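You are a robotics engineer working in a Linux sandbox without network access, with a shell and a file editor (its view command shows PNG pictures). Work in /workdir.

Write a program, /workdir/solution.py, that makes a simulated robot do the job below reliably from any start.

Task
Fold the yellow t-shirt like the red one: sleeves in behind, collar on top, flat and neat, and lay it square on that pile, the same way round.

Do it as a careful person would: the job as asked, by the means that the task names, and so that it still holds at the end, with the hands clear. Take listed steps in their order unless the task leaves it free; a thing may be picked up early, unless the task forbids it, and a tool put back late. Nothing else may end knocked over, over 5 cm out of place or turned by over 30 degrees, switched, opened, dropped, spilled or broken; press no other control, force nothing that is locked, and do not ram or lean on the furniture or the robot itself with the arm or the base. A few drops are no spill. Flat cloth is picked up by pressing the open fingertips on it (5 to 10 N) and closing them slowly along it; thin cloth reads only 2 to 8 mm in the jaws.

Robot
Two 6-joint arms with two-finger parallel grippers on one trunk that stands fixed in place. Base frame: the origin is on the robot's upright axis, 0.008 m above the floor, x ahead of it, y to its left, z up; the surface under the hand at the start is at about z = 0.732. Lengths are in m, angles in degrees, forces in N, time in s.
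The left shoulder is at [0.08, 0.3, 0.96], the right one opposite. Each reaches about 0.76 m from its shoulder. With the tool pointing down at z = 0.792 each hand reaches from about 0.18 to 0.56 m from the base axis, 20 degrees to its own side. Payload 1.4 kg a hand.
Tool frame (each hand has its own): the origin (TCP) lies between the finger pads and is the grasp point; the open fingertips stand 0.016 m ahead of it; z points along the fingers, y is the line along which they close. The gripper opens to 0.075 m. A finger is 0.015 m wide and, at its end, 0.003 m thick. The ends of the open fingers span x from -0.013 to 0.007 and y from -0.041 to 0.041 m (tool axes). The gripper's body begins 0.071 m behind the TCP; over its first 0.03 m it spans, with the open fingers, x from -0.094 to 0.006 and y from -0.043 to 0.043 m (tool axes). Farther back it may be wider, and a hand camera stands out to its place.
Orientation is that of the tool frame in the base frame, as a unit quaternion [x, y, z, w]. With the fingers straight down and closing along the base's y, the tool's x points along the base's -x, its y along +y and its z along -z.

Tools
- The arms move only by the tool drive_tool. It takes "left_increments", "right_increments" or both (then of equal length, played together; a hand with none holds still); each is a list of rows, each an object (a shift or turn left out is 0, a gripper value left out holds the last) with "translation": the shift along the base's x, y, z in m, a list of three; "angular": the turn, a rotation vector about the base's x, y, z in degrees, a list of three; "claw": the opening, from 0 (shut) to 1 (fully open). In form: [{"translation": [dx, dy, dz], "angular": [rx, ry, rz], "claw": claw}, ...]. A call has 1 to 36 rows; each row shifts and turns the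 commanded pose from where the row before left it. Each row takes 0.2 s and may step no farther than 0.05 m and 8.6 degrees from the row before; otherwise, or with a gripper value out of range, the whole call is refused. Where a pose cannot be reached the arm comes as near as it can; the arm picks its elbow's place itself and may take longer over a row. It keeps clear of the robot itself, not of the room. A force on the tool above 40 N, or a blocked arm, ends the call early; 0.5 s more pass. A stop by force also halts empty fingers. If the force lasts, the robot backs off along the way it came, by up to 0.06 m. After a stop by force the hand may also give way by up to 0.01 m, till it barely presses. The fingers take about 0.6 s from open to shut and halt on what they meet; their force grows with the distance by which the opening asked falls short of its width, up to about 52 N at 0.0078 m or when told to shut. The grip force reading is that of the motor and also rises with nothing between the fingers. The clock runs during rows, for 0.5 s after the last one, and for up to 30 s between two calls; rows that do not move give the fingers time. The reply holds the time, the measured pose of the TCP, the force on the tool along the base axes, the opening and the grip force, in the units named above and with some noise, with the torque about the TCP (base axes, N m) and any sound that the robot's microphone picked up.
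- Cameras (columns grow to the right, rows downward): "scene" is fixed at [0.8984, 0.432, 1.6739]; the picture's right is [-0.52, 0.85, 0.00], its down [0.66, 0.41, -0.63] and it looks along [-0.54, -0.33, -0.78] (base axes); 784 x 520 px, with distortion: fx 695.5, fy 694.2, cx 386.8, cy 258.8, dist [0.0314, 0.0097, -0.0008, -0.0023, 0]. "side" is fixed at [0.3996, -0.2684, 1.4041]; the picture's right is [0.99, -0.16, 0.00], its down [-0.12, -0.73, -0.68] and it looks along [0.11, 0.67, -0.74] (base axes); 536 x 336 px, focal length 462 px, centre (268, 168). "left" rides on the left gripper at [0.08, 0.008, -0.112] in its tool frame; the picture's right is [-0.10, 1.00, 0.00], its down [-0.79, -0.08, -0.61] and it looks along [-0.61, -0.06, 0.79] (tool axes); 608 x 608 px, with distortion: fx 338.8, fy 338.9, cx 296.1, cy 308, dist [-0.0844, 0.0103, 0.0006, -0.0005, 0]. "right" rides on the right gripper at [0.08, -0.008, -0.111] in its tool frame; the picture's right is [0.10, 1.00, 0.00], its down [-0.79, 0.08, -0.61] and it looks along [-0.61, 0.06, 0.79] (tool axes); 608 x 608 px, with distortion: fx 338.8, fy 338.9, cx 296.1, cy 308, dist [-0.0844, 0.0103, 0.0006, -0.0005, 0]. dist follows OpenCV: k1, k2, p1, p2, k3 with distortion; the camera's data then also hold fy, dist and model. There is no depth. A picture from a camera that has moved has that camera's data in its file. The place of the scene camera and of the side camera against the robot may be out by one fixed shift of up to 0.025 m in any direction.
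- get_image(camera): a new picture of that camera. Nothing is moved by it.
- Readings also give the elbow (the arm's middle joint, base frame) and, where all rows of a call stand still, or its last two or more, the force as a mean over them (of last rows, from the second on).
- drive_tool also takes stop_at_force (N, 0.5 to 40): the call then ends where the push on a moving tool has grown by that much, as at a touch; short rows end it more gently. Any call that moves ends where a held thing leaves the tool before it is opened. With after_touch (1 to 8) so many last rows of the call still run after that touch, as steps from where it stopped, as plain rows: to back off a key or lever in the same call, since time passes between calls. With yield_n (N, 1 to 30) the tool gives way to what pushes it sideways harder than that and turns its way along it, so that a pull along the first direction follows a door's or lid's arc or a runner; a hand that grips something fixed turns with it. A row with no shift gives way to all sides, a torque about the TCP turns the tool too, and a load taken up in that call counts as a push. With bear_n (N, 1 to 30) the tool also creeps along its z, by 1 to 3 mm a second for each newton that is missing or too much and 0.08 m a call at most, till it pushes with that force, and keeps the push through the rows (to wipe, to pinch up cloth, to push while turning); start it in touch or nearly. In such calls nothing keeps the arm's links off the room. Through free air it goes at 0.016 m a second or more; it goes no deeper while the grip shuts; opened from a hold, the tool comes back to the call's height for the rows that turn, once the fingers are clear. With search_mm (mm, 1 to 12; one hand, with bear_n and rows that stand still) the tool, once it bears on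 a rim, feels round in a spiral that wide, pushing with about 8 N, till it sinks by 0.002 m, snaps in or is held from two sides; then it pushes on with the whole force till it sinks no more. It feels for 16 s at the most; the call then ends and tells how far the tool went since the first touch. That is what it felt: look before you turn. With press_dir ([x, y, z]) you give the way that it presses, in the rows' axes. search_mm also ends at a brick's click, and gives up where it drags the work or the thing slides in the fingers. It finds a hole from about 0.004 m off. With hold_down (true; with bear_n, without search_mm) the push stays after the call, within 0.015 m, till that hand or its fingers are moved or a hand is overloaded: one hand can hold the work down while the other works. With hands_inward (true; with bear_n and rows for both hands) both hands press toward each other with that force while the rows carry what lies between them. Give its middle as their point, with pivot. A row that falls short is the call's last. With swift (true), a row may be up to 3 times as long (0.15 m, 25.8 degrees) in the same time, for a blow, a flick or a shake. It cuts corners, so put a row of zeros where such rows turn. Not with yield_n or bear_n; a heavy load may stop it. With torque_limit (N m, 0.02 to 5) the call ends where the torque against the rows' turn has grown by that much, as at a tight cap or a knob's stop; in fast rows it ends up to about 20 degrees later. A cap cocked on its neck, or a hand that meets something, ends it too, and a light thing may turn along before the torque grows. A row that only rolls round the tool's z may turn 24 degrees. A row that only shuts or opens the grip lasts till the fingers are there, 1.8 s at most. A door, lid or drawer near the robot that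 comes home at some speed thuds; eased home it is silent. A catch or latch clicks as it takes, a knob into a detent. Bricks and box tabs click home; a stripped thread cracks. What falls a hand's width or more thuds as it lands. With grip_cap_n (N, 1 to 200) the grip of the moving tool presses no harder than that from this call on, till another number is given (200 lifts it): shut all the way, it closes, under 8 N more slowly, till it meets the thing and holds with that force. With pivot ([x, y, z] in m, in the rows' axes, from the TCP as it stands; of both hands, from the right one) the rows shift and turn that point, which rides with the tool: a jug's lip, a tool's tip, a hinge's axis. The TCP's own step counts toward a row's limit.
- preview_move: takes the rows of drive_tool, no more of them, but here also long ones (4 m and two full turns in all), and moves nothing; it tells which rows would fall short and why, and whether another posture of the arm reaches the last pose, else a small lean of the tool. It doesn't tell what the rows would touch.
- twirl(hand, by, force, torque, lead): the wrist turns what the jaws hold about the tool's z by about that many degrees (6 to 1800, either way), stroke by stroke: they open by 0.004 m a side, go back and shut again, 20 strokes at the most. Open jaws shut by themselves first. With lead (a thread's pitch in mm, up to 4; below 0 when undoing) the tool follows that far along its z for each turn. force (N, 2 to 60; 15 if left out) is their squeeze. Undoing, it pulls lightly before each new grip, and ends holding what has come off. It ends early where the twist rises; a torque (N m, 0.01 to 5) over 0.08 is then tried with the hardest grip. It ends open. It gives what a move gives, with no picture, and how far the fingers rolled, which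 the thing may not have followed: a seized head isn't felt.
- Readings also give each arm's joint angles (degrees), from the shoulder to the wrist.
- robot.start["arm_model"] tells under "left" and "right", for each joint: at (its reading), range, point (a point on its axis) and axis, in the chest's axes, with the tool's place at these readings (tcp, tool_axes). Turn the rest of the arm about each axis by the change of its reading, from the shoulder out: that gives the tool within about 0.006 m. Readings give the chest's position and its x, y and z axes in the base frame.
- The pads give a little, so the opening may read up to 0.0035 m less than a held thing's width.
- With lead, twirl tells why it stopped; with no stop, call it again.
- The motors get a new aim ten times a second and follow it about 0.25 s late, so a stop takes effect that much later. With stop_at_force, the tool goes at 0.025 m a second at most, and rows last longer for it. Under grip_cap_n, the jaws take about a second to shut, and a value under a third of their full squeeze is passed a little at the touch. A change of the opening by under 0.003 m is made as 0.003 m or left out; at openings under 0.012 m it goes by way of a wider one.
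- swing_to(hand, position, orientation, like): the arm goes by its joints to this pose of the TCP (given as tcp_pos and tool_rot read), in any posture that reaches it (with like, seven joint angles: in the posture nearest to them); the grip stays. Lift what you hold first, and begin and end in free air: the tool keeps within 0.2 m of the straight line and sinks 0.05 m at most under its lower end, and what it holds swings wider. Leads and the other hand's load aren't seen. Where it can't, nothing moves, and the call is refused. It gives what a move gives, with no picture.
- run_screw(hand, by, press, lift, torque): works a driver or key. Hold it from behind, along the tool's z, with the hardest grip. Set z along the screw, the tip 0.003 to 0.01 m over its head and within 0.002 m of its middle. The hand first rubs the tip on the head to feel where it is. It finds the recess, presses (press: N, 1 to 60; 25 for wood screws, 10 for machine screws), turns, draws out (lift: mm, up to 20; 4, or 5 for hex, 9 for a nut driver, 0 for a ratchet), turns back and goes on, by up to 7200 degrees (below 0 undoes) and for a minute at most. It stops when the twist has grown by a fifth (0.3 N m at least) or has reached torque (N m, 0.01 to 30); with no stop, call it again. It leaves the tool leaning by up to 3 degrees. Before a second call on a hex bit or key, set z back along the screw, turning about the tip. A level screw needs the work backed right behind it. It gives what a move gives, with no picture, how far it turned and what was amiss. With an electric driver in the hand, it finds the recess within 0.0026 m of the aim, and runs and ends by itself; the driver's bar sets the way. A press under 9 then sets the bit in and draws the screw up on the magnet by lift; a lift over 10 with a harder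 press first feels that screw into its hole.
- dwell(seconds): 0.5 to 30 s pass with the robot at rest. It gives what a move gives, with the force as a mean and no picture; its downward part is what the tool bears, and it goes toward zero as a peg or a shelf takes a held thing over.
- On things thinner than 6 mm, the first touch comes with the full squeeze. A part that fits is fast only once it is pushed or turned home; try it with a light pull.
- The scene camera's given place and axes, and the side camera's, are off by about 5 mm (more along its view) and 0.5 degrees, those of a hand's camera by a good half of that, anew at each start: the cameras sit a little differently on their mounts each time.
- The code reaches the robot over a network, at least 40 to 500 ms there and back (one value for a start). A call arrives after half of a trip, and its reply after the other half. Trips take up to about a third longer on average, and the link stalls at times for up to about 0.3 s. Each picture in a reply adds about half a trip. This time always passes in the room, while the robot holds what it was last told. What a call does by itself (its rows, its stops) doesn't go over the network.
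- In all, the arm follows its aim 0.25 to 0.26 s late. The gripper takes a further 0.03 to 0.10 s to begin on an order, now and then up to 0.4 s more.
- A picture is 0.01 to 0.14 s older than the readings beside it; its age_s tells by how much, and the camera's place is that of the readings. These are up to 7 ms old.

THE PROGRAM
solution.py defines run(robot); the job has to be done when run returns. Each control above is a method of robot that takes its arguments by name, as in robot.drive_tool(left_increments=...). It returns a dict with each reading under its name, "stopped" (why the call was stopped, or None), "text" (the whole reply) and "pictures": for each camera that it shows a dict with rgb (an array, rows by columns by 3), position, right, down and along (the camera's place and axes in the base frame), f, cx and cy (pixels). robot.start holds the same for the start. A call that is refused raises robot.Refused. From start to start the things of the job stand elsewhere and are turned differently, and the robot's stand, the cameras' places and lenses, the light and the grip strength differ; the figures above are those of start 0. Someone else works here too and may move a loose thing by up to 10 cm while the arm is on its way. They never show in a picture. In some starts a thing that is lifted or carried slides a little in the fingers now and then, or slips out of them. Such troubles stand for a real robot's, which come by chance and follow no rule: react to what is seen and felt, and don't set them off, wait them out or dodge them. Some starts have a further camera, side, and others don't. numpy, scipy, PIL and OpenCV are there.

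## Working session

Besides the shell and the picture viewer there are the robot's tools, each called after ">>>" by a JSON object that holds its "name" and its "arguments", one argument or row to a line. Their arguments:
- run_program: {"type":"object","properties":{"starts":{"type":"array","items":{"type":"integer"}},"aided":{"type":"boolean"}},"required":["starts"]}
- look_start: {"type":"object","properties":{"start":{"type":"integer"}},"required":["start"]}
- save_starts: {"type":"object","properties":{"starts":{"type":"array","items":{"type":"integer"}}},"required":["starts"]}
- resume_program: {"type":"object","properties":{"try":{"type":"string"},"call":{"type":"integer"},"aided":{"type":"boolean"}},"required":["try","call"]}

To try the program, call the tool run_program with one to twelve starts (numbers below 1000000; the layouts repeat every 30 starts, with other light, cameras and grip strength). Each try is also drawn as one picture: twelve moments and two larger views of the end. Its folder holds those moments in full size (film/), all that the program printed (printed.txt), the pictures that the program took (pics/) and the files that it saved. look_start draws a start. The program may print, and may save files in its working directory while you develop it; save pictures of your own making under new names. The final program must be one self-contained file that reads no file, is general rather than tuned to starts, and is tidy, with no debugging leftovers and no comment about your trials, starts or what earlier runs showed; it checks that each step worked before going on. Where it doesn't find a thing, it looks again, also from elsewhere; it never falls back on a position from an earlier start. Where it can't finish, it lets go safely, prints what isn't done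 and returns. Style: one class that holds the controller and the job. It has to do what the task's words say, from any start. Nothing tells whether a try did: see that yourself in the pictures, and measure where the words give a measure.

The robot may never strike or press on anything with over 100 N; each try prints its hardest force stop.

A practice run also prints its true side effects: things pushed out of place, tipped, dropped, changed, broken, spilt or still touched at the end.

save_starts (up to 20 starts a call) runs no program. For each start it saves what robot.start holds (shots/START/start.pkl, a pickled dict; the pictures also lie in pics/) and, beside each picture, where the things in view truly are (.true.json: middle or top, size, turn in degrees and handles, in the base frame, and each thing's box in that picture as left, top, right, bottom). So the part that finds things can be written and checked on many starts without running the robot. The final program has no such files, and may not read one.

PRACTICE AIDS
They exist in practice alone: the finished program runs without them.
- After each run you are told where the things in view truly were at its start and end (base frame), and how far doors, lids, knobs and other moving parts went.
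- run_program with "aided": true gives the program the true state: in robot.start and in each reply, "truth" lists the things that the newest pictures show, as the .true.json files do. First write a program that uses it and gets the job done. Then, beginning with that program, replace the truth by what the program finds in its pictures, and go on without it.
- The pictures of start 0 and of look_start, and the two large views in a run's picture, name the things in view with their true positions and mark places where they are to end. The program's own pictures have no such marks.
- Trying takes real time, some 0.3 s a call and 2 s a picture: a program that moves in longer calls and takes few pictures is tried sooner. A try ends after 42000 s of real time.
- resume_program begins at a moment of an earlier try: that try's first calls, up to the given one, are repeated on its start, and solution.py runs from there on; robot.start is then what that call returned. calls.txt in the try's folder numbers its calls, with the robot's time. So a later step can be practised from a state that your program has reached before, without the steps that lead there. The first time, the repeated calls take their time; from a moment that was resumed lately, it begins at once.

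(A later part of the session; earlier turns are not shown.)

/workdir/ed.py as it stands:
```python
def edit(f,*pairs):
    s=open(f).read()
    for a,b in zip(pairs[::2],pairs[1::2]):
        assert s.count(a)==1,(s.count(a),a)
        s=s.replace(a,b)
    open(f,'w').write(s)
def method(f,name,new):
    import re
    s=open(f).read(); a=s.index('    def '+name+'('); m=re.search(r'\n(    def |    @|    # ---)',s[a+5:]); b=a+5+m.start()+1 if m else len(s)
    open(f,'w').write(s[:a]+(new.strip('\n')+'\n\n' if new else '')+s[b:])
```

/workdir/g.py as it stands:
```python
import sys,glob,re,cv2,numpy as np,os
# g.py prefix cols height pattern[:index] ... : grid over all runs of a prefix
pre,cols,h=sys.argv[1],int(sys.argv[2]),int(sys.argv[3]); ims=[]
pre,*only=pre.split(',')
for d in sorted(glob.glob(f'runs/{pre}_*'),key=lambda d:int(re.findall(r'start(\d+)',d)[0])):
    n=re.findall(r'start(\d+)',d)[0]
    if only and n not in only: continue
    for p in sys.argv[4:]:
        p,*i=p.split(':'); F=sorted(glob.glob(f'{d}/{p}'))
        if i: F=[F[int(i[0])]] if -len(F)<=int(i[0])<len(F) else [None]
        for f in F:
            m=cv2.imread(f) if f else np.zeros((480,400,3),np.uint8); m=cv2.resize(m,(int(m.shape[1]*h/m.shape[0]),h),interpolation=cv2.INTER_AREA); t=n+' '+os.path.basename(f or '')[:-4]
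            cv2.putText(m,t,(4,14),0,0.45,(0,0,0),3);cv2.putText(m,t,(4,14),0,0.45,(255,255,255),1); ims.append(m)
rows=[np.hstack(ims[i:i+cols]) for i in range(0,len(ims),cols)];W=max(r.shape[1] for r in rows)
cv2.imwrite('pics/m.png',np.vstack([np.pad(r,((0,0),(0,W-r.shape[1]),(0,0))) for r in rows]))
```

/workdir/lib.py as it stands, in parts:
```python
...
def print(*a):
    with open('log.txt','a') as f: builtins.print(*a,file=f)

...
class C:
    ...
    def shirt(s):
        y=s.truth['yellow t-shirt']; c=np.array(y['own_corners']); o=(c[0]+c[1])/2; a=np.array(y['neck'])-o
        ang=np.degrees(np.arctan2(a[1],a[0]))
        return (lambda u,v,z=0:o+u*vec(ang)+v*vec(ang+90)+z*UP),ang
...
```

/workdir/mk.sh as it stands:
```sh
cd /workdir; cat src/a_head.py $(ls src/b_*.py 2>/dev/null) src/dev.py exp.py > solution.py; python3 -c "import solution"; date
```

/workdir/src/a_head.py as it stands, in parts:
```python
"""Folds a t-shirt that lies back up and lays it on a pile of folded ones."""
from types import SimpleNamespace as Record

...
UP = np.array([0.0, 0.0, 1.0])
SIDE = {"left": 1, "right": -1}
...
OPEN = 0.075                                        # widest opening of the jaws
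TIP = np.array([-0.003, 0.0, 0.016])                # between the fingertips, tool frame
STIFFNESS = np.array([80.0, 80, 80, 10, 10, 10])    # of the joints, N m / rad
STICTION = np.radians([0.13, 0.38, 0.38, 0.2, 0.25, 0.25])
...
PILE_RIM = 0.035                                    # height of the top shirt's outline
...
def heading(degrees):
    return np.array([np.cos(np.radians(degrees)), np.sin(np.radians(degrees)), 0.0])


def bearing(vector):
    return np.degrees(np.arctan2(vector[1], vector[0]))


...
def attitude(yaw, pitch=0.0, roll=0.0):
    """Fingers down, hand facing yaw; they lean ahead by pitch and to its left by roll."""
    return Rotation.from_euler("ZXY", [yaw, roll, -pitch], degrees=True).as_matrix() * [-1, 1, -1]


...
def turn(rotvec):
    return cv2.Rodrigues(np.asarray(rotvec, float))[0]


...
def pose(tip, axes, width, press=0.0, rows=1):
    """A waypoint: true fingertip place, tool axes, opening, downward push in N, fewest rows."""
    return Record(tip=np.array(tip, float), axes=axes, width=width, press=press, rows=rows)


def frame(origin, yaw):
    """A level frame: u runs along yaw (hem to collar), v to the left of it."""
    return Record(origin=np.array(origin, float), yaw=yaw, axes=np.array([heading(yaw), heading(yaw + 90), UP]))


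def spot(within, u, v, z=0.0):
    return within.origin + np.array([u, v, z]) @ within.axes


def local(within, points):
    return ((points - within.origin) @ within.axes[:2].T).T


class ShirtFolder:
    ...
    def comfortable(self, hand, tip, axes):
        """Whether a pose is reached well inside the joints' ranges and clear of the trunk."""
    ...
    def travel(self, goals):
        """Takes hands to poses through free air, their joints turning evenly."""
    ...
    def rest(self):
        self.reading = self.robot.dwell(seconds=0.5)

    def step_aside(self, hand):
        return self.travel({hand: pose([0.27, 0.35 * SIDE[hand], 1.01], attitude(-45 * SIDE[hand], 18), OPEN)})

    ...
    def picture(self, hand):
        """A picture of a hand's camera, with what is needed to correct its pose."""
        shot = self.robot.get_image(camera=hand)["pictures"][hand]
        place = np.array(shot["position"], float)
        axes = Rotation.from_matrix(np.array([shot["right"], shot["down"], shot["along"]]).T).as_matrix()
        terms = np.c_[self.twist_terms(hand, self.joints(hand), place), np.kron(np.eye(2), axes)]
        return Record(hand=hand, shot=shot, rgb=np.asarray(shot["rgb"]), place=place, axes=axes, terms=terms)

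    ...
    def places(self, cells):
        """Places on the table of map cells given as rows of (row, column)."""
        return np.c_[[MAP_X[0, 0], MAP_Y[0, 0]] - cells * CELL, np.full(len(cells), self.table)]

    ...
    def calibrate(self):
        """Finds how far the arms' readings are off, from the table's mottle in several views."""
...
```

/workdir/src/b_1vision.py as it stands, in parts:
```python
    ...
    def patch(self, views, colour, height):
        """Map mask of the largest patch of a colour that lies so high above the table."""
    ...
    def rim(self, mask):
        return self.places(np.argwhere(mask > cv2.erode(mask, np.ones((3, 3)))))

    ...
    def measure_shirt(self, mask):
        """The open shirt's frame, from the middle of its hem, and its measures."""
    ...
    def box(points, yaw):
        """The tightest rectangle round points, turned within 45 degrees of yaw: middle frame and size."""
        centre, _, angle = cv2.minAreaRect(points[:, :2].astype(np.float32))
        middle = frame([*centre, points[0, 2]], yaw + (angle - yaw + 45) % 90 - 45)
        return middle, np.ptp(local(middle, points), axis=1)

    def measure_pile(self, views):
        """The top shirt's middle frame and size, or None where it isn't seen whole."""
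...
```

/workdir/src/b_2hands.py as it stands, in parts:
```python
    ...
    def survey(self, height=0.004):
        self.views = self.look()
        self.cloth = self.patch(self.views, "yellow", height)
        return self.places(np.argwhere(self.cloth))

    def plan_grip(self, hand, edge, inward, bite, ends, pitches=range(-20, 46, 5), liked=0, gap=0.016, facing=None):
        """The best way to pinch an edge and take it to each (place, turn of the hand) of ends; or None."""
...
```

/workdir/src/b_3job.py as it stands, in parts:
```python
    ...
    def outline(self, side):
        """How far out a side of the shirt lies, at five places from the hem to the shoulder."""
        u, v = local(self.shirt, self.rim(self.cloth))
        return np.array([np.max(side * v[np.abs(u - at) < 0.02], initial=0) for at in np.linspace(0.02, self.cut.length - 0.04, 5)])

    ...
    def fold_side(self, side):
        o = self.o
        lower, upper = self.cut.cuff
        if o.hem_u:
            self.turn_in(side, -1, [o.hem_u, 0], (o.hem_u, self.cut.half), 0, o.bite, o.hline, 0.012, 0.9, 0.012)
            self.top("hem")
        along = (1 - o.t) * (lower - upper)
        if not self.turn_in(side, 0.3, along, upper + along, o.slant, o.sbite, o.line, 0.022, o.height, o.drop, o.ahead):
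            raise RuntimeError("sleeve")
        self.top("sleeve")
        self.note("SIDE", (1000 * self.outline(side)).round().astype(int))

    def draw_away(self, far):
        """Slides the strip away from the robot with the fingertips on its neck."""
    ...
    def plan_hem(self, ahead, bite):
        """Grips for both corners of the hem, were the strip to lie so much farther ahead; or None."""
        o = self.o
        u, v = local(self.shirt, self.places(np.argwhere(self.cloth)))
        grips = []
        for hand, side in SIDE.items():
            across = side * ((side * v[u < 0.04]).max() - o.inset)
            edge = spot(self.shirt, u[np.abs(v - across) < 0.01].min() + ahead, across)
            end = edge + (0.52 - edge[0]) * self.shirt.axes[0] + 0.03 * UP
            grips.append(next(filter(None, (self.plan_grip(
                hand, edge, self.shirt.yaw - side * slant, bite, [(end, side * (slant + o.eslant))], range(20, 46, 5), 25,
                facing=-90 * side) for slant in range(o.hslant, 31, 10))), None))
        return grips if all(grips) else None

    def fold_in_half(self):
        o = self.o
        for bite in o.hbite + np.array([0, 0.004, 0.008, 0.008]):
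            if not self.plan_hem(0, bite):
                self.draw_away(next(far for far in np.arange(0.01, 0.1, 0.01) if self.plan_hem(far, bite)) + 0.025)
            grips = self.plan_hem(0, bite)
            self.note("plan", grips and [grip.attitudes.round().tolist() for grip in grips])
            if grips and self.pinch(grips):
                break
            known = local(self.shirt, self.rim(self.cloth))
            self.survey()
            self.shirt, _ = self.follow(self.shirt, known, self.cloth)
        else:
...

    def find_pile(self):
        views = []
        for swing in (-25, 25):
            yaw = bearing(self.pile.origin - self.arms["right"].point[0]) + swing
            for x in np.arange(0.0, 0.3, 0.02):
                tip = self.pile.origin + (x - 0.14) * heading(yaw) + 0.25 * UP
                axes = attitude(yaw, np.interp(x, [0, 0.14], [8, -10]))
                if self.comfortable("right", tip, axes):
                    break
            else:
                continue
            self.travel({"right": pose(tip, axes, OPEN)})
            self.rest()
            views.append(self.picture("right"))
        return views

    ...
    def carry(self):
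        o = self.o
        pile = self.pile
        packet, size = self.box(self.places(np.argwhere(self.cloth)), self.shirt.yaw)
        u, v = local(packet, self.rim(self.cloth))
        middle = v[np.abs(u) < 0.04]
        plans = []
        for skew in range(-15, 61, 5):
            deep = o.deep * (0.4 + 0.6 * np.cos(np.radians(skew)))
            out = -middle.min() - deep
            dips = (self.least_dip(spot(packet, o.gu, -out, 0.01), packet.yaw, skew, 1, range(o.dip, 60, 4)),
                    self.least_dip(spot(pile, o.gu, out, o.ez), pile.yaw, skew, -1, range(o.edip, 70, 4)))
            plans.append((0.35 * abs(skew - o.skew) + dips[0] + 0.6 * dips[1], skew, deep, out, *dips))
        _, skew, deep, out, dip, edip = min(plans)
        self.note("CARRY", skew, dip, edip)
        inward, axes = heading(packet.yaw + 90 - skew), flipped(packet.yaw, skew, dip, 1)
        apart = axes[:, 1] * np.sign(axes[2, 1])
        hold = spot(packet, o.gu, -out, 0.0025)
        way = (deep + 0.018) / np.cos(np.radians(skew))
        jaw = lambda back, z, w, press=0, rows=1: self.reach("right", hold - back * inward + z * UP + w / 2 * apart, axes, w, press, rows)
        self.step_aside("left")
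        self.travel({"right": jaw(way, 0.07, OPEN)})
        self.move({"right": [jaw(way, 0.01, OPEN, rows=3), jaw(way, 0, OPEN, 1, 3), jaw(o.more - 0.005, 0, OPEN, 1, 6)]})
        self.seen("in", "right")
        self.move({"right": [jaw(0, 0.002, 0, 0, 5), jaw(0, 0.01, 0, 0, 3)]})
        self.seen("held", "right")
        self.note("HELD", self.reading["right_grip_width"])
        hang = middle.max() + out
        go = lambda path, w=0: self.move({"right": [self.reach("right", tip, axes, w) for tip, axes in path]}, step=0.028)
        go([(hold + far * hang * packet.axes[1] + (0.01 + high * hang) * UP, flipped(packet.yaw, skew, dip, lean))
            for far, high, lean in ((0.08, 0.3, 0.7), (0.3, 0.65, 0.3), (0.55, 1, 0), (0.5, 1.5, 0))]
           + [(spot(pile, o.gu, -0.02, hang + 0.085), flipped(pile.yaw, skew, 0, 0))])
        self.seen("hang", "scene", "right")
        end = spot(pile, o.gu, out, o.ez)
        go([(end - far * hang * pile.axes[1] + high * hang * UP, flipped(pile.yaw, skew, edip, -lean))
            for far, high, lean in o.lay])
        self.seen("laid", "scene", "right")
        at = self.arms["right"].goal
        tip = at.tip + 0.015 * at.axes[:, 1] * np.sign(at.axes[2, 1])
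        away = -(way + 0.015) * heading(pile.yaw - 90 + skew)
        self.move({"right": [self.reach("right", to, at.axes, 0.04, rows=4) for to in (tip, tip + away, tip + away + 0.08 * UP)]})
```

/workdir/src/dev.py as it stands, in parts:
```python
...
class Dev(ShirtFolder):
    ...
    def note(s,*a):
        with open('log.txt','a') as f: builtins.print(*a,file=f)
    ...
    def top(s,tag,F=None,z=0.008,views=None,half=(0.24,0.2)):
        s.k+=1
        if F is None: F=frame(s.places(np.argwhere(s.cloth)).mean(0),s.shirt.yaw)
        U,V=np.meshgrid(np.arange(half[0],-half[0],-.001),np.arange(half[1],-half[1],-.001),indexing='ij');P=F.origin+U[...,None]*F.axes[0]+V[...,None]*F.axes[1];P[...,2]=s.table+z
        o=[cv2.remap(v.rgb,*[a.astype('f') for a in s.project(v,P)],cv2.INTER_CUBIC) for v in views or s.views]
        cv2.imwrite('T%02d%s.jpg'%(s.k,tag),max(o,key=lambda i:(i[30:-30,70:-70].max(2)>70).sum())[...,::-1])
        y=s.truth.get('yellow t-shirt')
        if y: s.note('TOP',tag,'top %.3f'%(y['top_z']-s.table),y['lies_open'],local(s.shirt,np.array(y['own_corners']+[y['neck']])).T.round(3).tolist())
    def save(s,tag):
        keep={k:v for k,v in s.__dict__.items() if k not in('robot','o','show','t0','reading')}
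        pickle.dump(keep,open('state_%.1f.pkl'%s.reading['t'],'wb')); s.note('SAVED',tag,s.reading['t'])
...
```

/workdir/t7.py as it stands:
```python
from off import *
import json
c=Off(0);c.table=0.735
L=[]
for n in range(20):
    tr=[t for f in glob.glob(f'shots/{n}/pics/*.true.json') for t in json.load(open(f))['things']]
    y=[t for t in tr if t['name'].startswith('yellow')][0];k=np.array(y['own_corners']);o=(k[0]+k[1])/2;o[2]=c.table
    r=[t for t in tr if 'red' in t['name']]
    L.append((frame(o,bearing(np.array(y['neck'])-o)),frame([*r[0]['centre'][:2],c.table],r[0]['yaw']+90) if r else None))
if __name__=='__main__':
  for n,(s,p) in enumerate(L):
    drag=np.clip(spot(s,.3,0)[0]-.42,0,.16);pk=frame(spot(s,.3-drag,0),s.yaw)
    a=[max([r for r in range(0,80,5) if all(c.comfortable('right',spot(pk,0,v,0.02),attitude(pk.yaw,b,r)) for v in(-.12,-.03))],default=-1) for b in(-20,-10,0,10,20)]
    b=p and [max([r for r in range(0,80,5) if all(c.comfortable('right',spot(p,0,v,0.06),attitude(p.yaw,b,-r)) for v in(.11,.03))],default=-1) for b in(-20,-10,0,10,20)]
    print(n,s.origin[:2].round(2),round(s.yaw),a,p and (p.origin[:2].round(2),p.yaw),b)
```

View /workdir/pics/m.png

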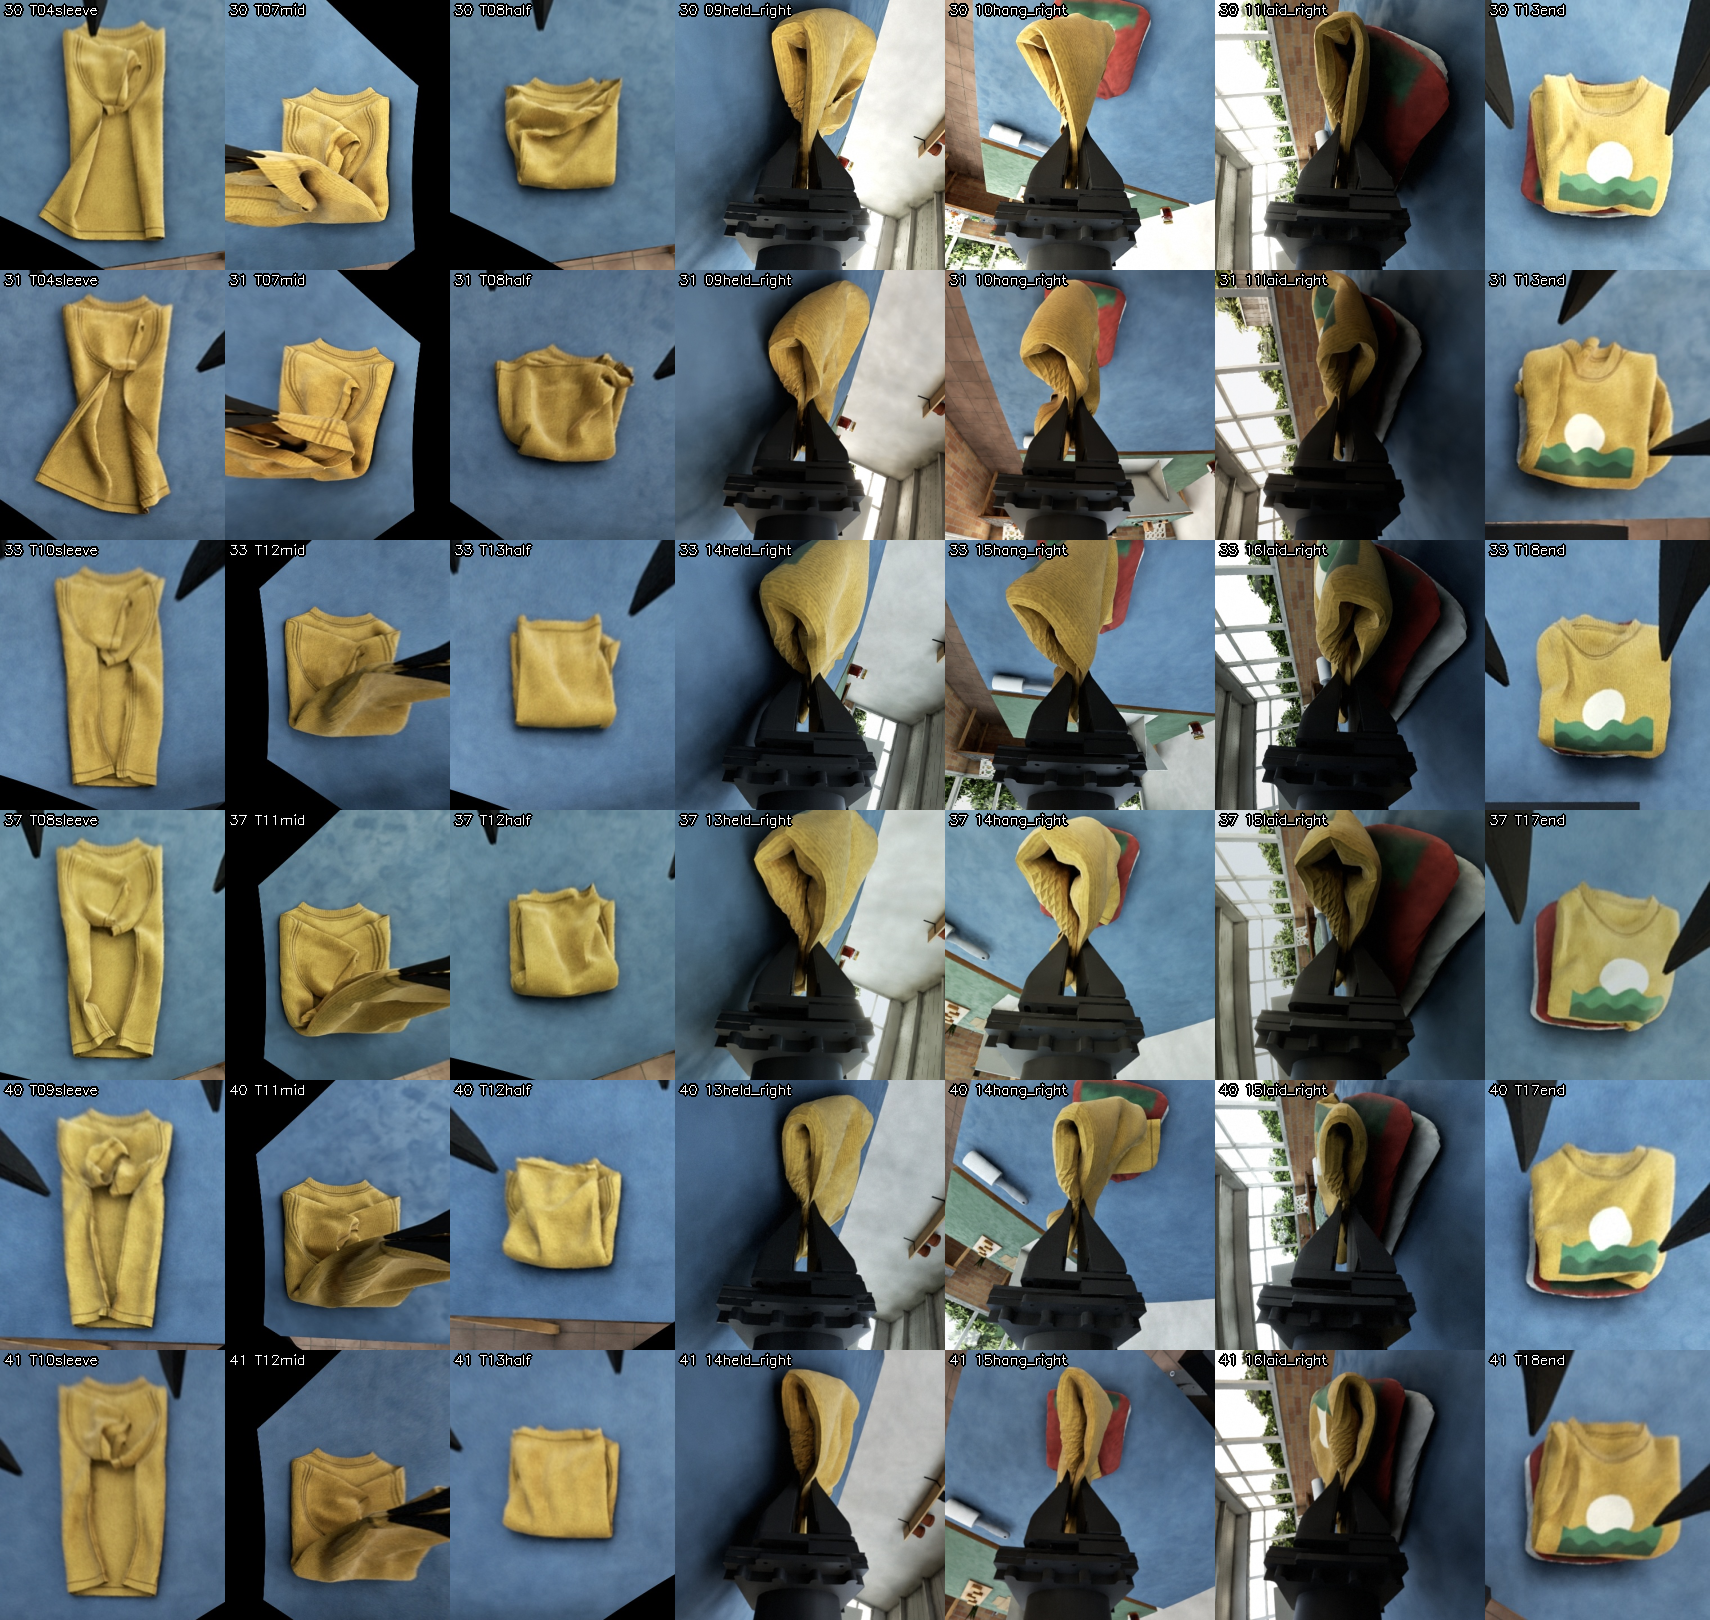

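```bash
cd /workdir && python3 g.py 014,33,37,40,41 6 370 'T*hem*:0' 'T*sleeve*:0' 'T*hem*:1' 'T*sleeve*:1' 'T*half*' 'T*end*'; grep -A30 CARRY runs/014_start30/log.txt | grep -v SNAP| cut -c1-170 | head -22
```

```text
CARRY 0 28 16
travel t=188.7 real=1008 
    l [0.2715 0.3536 0.2809] err [1.5 3.6 0.7] [ 0.9 -0.4  0.6] F [0.7, 0.5, 2.3] w 0.0746 0.1 q [-19 -15 106  80  73 -59]
travel t=192.1 real=1011 
    r [0.4479 0.0644 0.1041] err [ 0.9 -2.1 -1.5] [-0.3 -0.1 -0.6] F [-2.5, -0.8, 0.8] w 0.075 0.1 q [26 48 94 -6 40 52]
carry t=195.6 real=1027 
    r [0.4554 0.1218 0.0349] err [ 6.4 -7.7 -0.8] [-0.6 -0.2 -1.2] F [-3.1, -2.3, 1.8] w 0.075 0.2 q [ 32  64  83 -15  45  58]
carry t=198.8 real=1105 
    r [0.4517 0.1229 0.0124] err [ 2.9  1.1 -0.1] [ 0.4 -0.7 -0.2] F [1.8, 1.8, -0.3] w 0.0089 39.0 q [ 32  68  82 -19  44  58]
HELD 0.0089
<lambda> t=206.9 real=1397 
    r [ 0.5342 -0.3217  0.2306] err [ 0.4  0.8 -1.6] [ 0.9 -0.1 -0.6] F [-0.8, 0.8, -0.5] w 0.0086 37.8 q [  0  45  41  80  90 -23]
<lambda> t=213.1 real=1620 
    r [ 0.5052 -0.2651  0.0583] err [ 0.4 -0.7 -3.7] [1.4 0.3 0.1] F [-2.5, -3.9, 1.3] w 0.0086 37.5 q [ 28  64  79  40 163   7]
carry t=218.0 real=1761 FAIL None['row 12 (row 12: joint 4 at its end (1 is at the shoulder); short by 0.021 m and 2.0 degrees)']
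    r [ 0.469  -0.1897  0.1342] err [  1.8  -0.2 -22.2] [ 1.  -2.2  1. ] F [2.5, 3.8, -2.1] w 0.0401 0.1 q [ 39  66  58  88 162  40]
travel t=221.6 real=1763 
    r [ 0.3978 -0.2456  0.2532] err [-0.7 -1.5  3.2] [ 0.3  0.8 -0.1] F [0.9, -0.3, 0.0] w 0.075 0.0 q [ 8 16 81 76 95 36]
travel t=226.4 real=1768 
    r [ 0.3966 -0.3635  0.2531] err [-0.7 -1.   3.1] [ 0.   0.7 -0.1] F [-2.4, 0.3, -1.3] w 0.075 0.1 q [ -9  16  81  75  86 -30]
TOP end top 0.077 0.29 [[0.304, -0.37], [0.368, -0.503], [0.269, -0.429], [0.307, -0.506], [0.351, -0.433]]
SAVED end 227.8
```

View /workdir/pics/m.png

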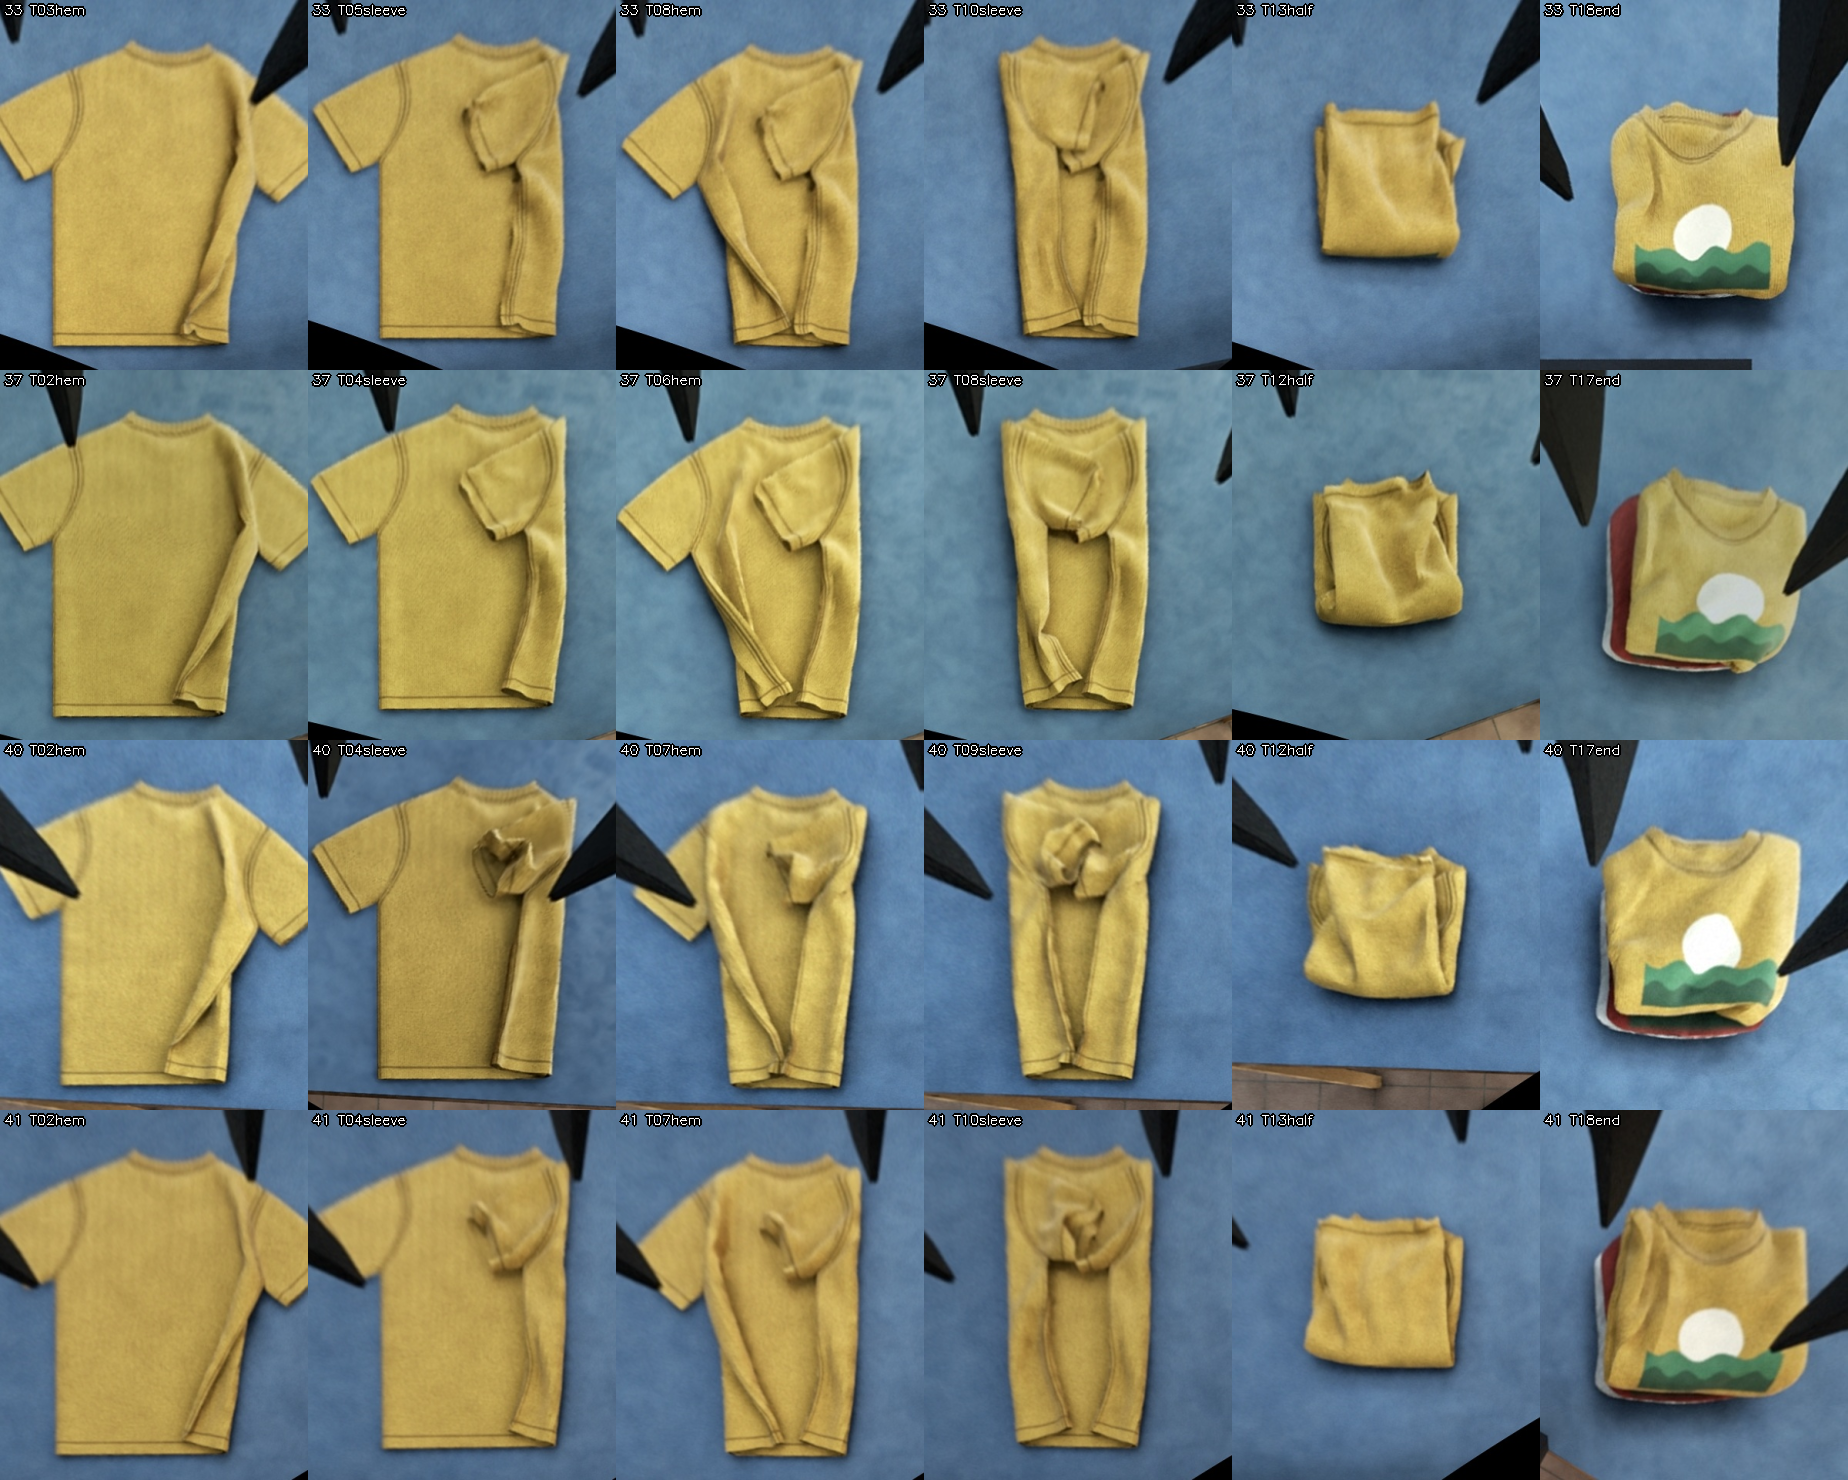

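```bash
cd /workdir && python3 - <<'E'
from ed import *
f='src/b_3job.py'
method(f,'find_pile','''
    def look_down(self, point):
        """A picture from the right hand, taken from as straight above a point as the arm allows."""
        outward = bearing(point - self.arms["right"].point[0])
        for tilt, far, swing in product((0, 7, 14, 21, 30, 40), (0.37, 0.33), (0, -30, 30, -60, 60, -90, 90)):
            lean = turn(np.radians(tilt) * heading(outward - 90))
            axes = lean @ attitude(outward + swing, -14)
            tip = point + far * lean @ UP - axes @ CAMERA
            if self.comfortable("right", tip, axes):
                self.travel({"right": pose(tip, axes, OPEN)})
                self.note("look", tilt, far, swing)
                break
        self.rest()
        return [self.picture("right")]

    def measure_packet(self, point, yaw):
        """The middle frame and size of the folded shirt near a point at the height of its outline."""
        self.views = self.look_down(point)
        self.cloth = self.patch(self.views, "yellow", point[2] - self.table)
        packet, size = self.box(self.rim(self.cloth), yaw)
        packet.size = size
        return packet
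''')
edit(f,'''        packet, size = self.box(self.places(np.argwhere(self.cloth)), self.shirt.yaw)
''','''        self.step_aside("left")
        packet = self.measure_packet(self.rim(self.cloth).mean(0) + 0.015 * UP, self.shirt.yaw)
        self.top("packet", packet, 0.015, half=(0.16, 0.15))
        self.note("PACKET", packet.size.round(3), round(packet.yaw - self.shirt.yaw, 1))
''','''        self.step_aside("left")
        self.travel({"right": jaw(''','''        self.travel({"right": jaw(''',
'tip + away + 0.08 * UP','tip + away + 0.04 * UP',
'tip = at.tip + 0.015 *','tip = at.tip + 0.02 *',
'''        for hand, side in SIDE.items():
            across =''','''        pitch = 25 + max(0, 220 * (0.12 + 2 * o.inset - np.ptp(v[u < 0.04])))
        for hand, side in SIDE.items():
            across =''','range(20, 46, 5), 25,','np.arange(pitch, 56, 5), pitch,',
'''            if not self.plan_hem(0, bite):
                self.draw_away(next(far for far in np.arange(0.01, 0.1, 0.01)''','''            if not self.plan_hem(-0.01, bite):
                self.draw_away(next(far for far in np.arange(0, 0.1, 0.01)''',
'o.hline, 0.012, 0.9, 0.012)','o.hline, 0.012, 0.9, 0.012, o.hahead)',
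'end = spot(pile, o.gu, out, o.ez)','end = spot(pile, o.gu, out + o.over, o.ez)')
edit('src/a_head.py','from types import','from itertools import product\nfrom types import','STIFFNESS =','CAMERA = np.array([0.083, 0.0, -0.127])             # from the fingertips, tool axes\nSTIFFNESS =')
edit('src/dev.py',"        cv2.imwrite('T%02d%s.jpg'","        if tag in('end','packet'): [cv2.rectangle(i,(60,60),(240,260),(255,0,255),1) for i in o]\n        cv2.imwrite('T%02d%s.jpg'")
E
cat >> src/dev.py <<'E'
    def finish(s):
        k=s.measure_packet(spot(s.pile,0,0,0.056),s.pile.yaw); r=s.truth.get('folded red t-shirt')
        P=frame([*r['centre'][:2],s.table],r['yaw']+90) if r else s.pile
        s.top('end',P,0.056,half=(0.16,0.15)); u,v=local(P,s.rim(s.cloth)); mm=lambda a:(1000*np.array(a)).round().astype(int)
        s.note('END',mm(local(P,k.origin)),'%.0f'%(k.yaw-P.yaw),mm(k.size),mm([u.min(),u.max(),v.min(),v.max()])); s.save('end')
E
cat > exp.py <<'E'
BASE=dict(press=2.5,crows=6,sweep=0.035,t=1,slant=0,bite=0.025,sbite=0.022,line=0.08,hline=0.079,height=0.75,drop=0.02,hem_u=0.022,ahead=-0.008,hahead=-0.006,
  inset=0.024,hslant=10,eslant=10,hbite=0.021,short=0.025,hheight=0.13,hdrop=0.03,narrow=0,offset=0.002,
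  gu=0.01,skew=0,dip=28,edip=20,deep=0.045,more=0.015,ez=0.064,over=0.008,
  lay=((1.2,1.05,0),(1.15,0.8,0.1),(0.85,0.5,0.5),(0.5,0.22,0.85),(0.25,0.08,1),(0,0,1)))
FAR=((1.45,1.05,0),(1.4,0.7,0.2),(1.05,0.42,0.6),(0.6,0.18,0.9),(0.25,0.05,1),(0,0,1))
V={0:dict(gu=0.02),1:dict(gu=0.03,t=1.1),2:dict(),4:dict(t=1.1,height=0.65),5:dict(deep=0.03,slant=15),6:dict(t=1.1,slant=15),8:dict(deep=0.03,gu=0.02,drop=0.03),
   10:dict(lay=FAR,t=1.1),12:dict(lay=FAR,gu=0.02,slant=-10),13:dict(t=1.1,sbite=0.028),16:dict(deep=0.07,gu=0.02,height=0.6),18:dict(lay=FAR,deep=0.03,sweep=0.05)}
def run(robot):
    c=Dev(robot); c.o=Record(**{**BASE,**V.get(c.n%30,{})}); c.show=('shut','held','hang','laid')
    c.pile=c.measure_pile(c.calibrate()); c.pile=c.measure_pile(c.look_down(spot(c.pile,0,0,PILE_RIM))); r=c.truth['folded red t-shirt']
    c.note('PILE',local(c.pile,np.array(r['centre'])).round(3),round(c.pile.yaw-r['yaw']-90,1),c.pile.size.round(3),'table',round(c.table-r['centre'][2]+0.0312,4))
    c.survey(); c.shirt,c.cut=c.measure_shirt(c.cloth)
    try:
        for side in(-1,1): c.fold_side(side)
        c.save('strip'); c.fold_in_half(); c.save('half'); c.carry(); c.finish()
    except RuntimeError as e: print(e)
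E
sh mk.sh; cat > t9.py <<'E'
from t7 import *
for n,(s,p) in enumerate(L+[(frame([x,y,c.table],a),None) for x in(.17,.2) for y in(-.08,.17) for a in(-20,20)]):
    out=[]
    for side in(-1,1):
      for hu in(.022,.035,.05,.065,.08):
        g=[c.plan_grip(h,spot(s,hu,side*.151),s.yaw-side*90,.025,[(spot(s,hu-.006,side*.024,.012),0)]) for h in SIDE]
        if any(g): break
      out.append((hu,[k and k.attitudes[:,1:].ravel().astype(int).tolist() for k in g]))
    if max(out[0][0],out[1][0])>.03 or n>19 or s.origin[0]<.21: print(n,s.origin[:2].round(2),round(s.yaw),out)
E
python3 t9.py
```

```text
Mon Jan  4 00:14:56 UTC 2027
12 [0.19 0.01] 3 [(0.022, [[-15, 0, -15, 0], [-15, 0, -15, 0]]), (0.022, [[-15, 0, -15, 0], [-15, 0, -15, 0]])]
13 [0.2  0.09] 1 [(0.022, [[-15, 0, -15, 0], [-15, 0, -15, 0]]), (0.022, [[-15, 0, -15, 0], None])]
18 [0.18 0.1 ] 5 [(0.022, [[-15, 0, -15, 0], [-15, 0, -15, 0]]), (0.022, [[-15, 0, -15, 0], None])]
20 [ 0.17 -0.08] -20 [(0.065, [None, [-15, 0, -15, 0]]), (0.022, [[-10, 0, -10, 0], [-10, 0, -10, 0]])]
21 [ 0.17 -0.08] 20 [(0.022, [None, [-10, 0, -10, 0]]), (0.065, [[-15, 0, -15, 0], [-15, 0, -15, 0]])]
22 [0.17 0.17] -20 [(0.065, [[-15, 0, -15, 0], [-15, 0, -15, 0]]), (0.022, [[-10, 0, -10, 0], None])]
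23 [0.17 0.17] 20 [(0.022, [[-10, 0, -10, 0], [-10, 0, -10, 0]]), (0.065, [[-15, 0, -15, 0], None])]
24 [ 0.2  -0.08] -20 [(0.035, [None, [-15, 0, -15, 0]]), (0.022, [[-5, 0, -5, 0], [-5, 0, -5, 0]])]
25 [ 0.2  -0.08] 20 [(0.022, [None, [-5, 0, -5, 0]]), (0.035, [[-15, 0, -15, 0], [-15, 0, -15, 0]])]
26 [0.2  0.17] -20 [(0.035, [[-15, 0, -15, 0], [-15, 0, -15, 0]]), (0.022, [[-5, 0, -5, 0], None])]
27 [0.2  0.17] 20 [(0.022, [[-5, 0, -5, 0], [-5, 0, -5, 0]]), (0.035, [[-15, 0, -15, 0], None])]
```

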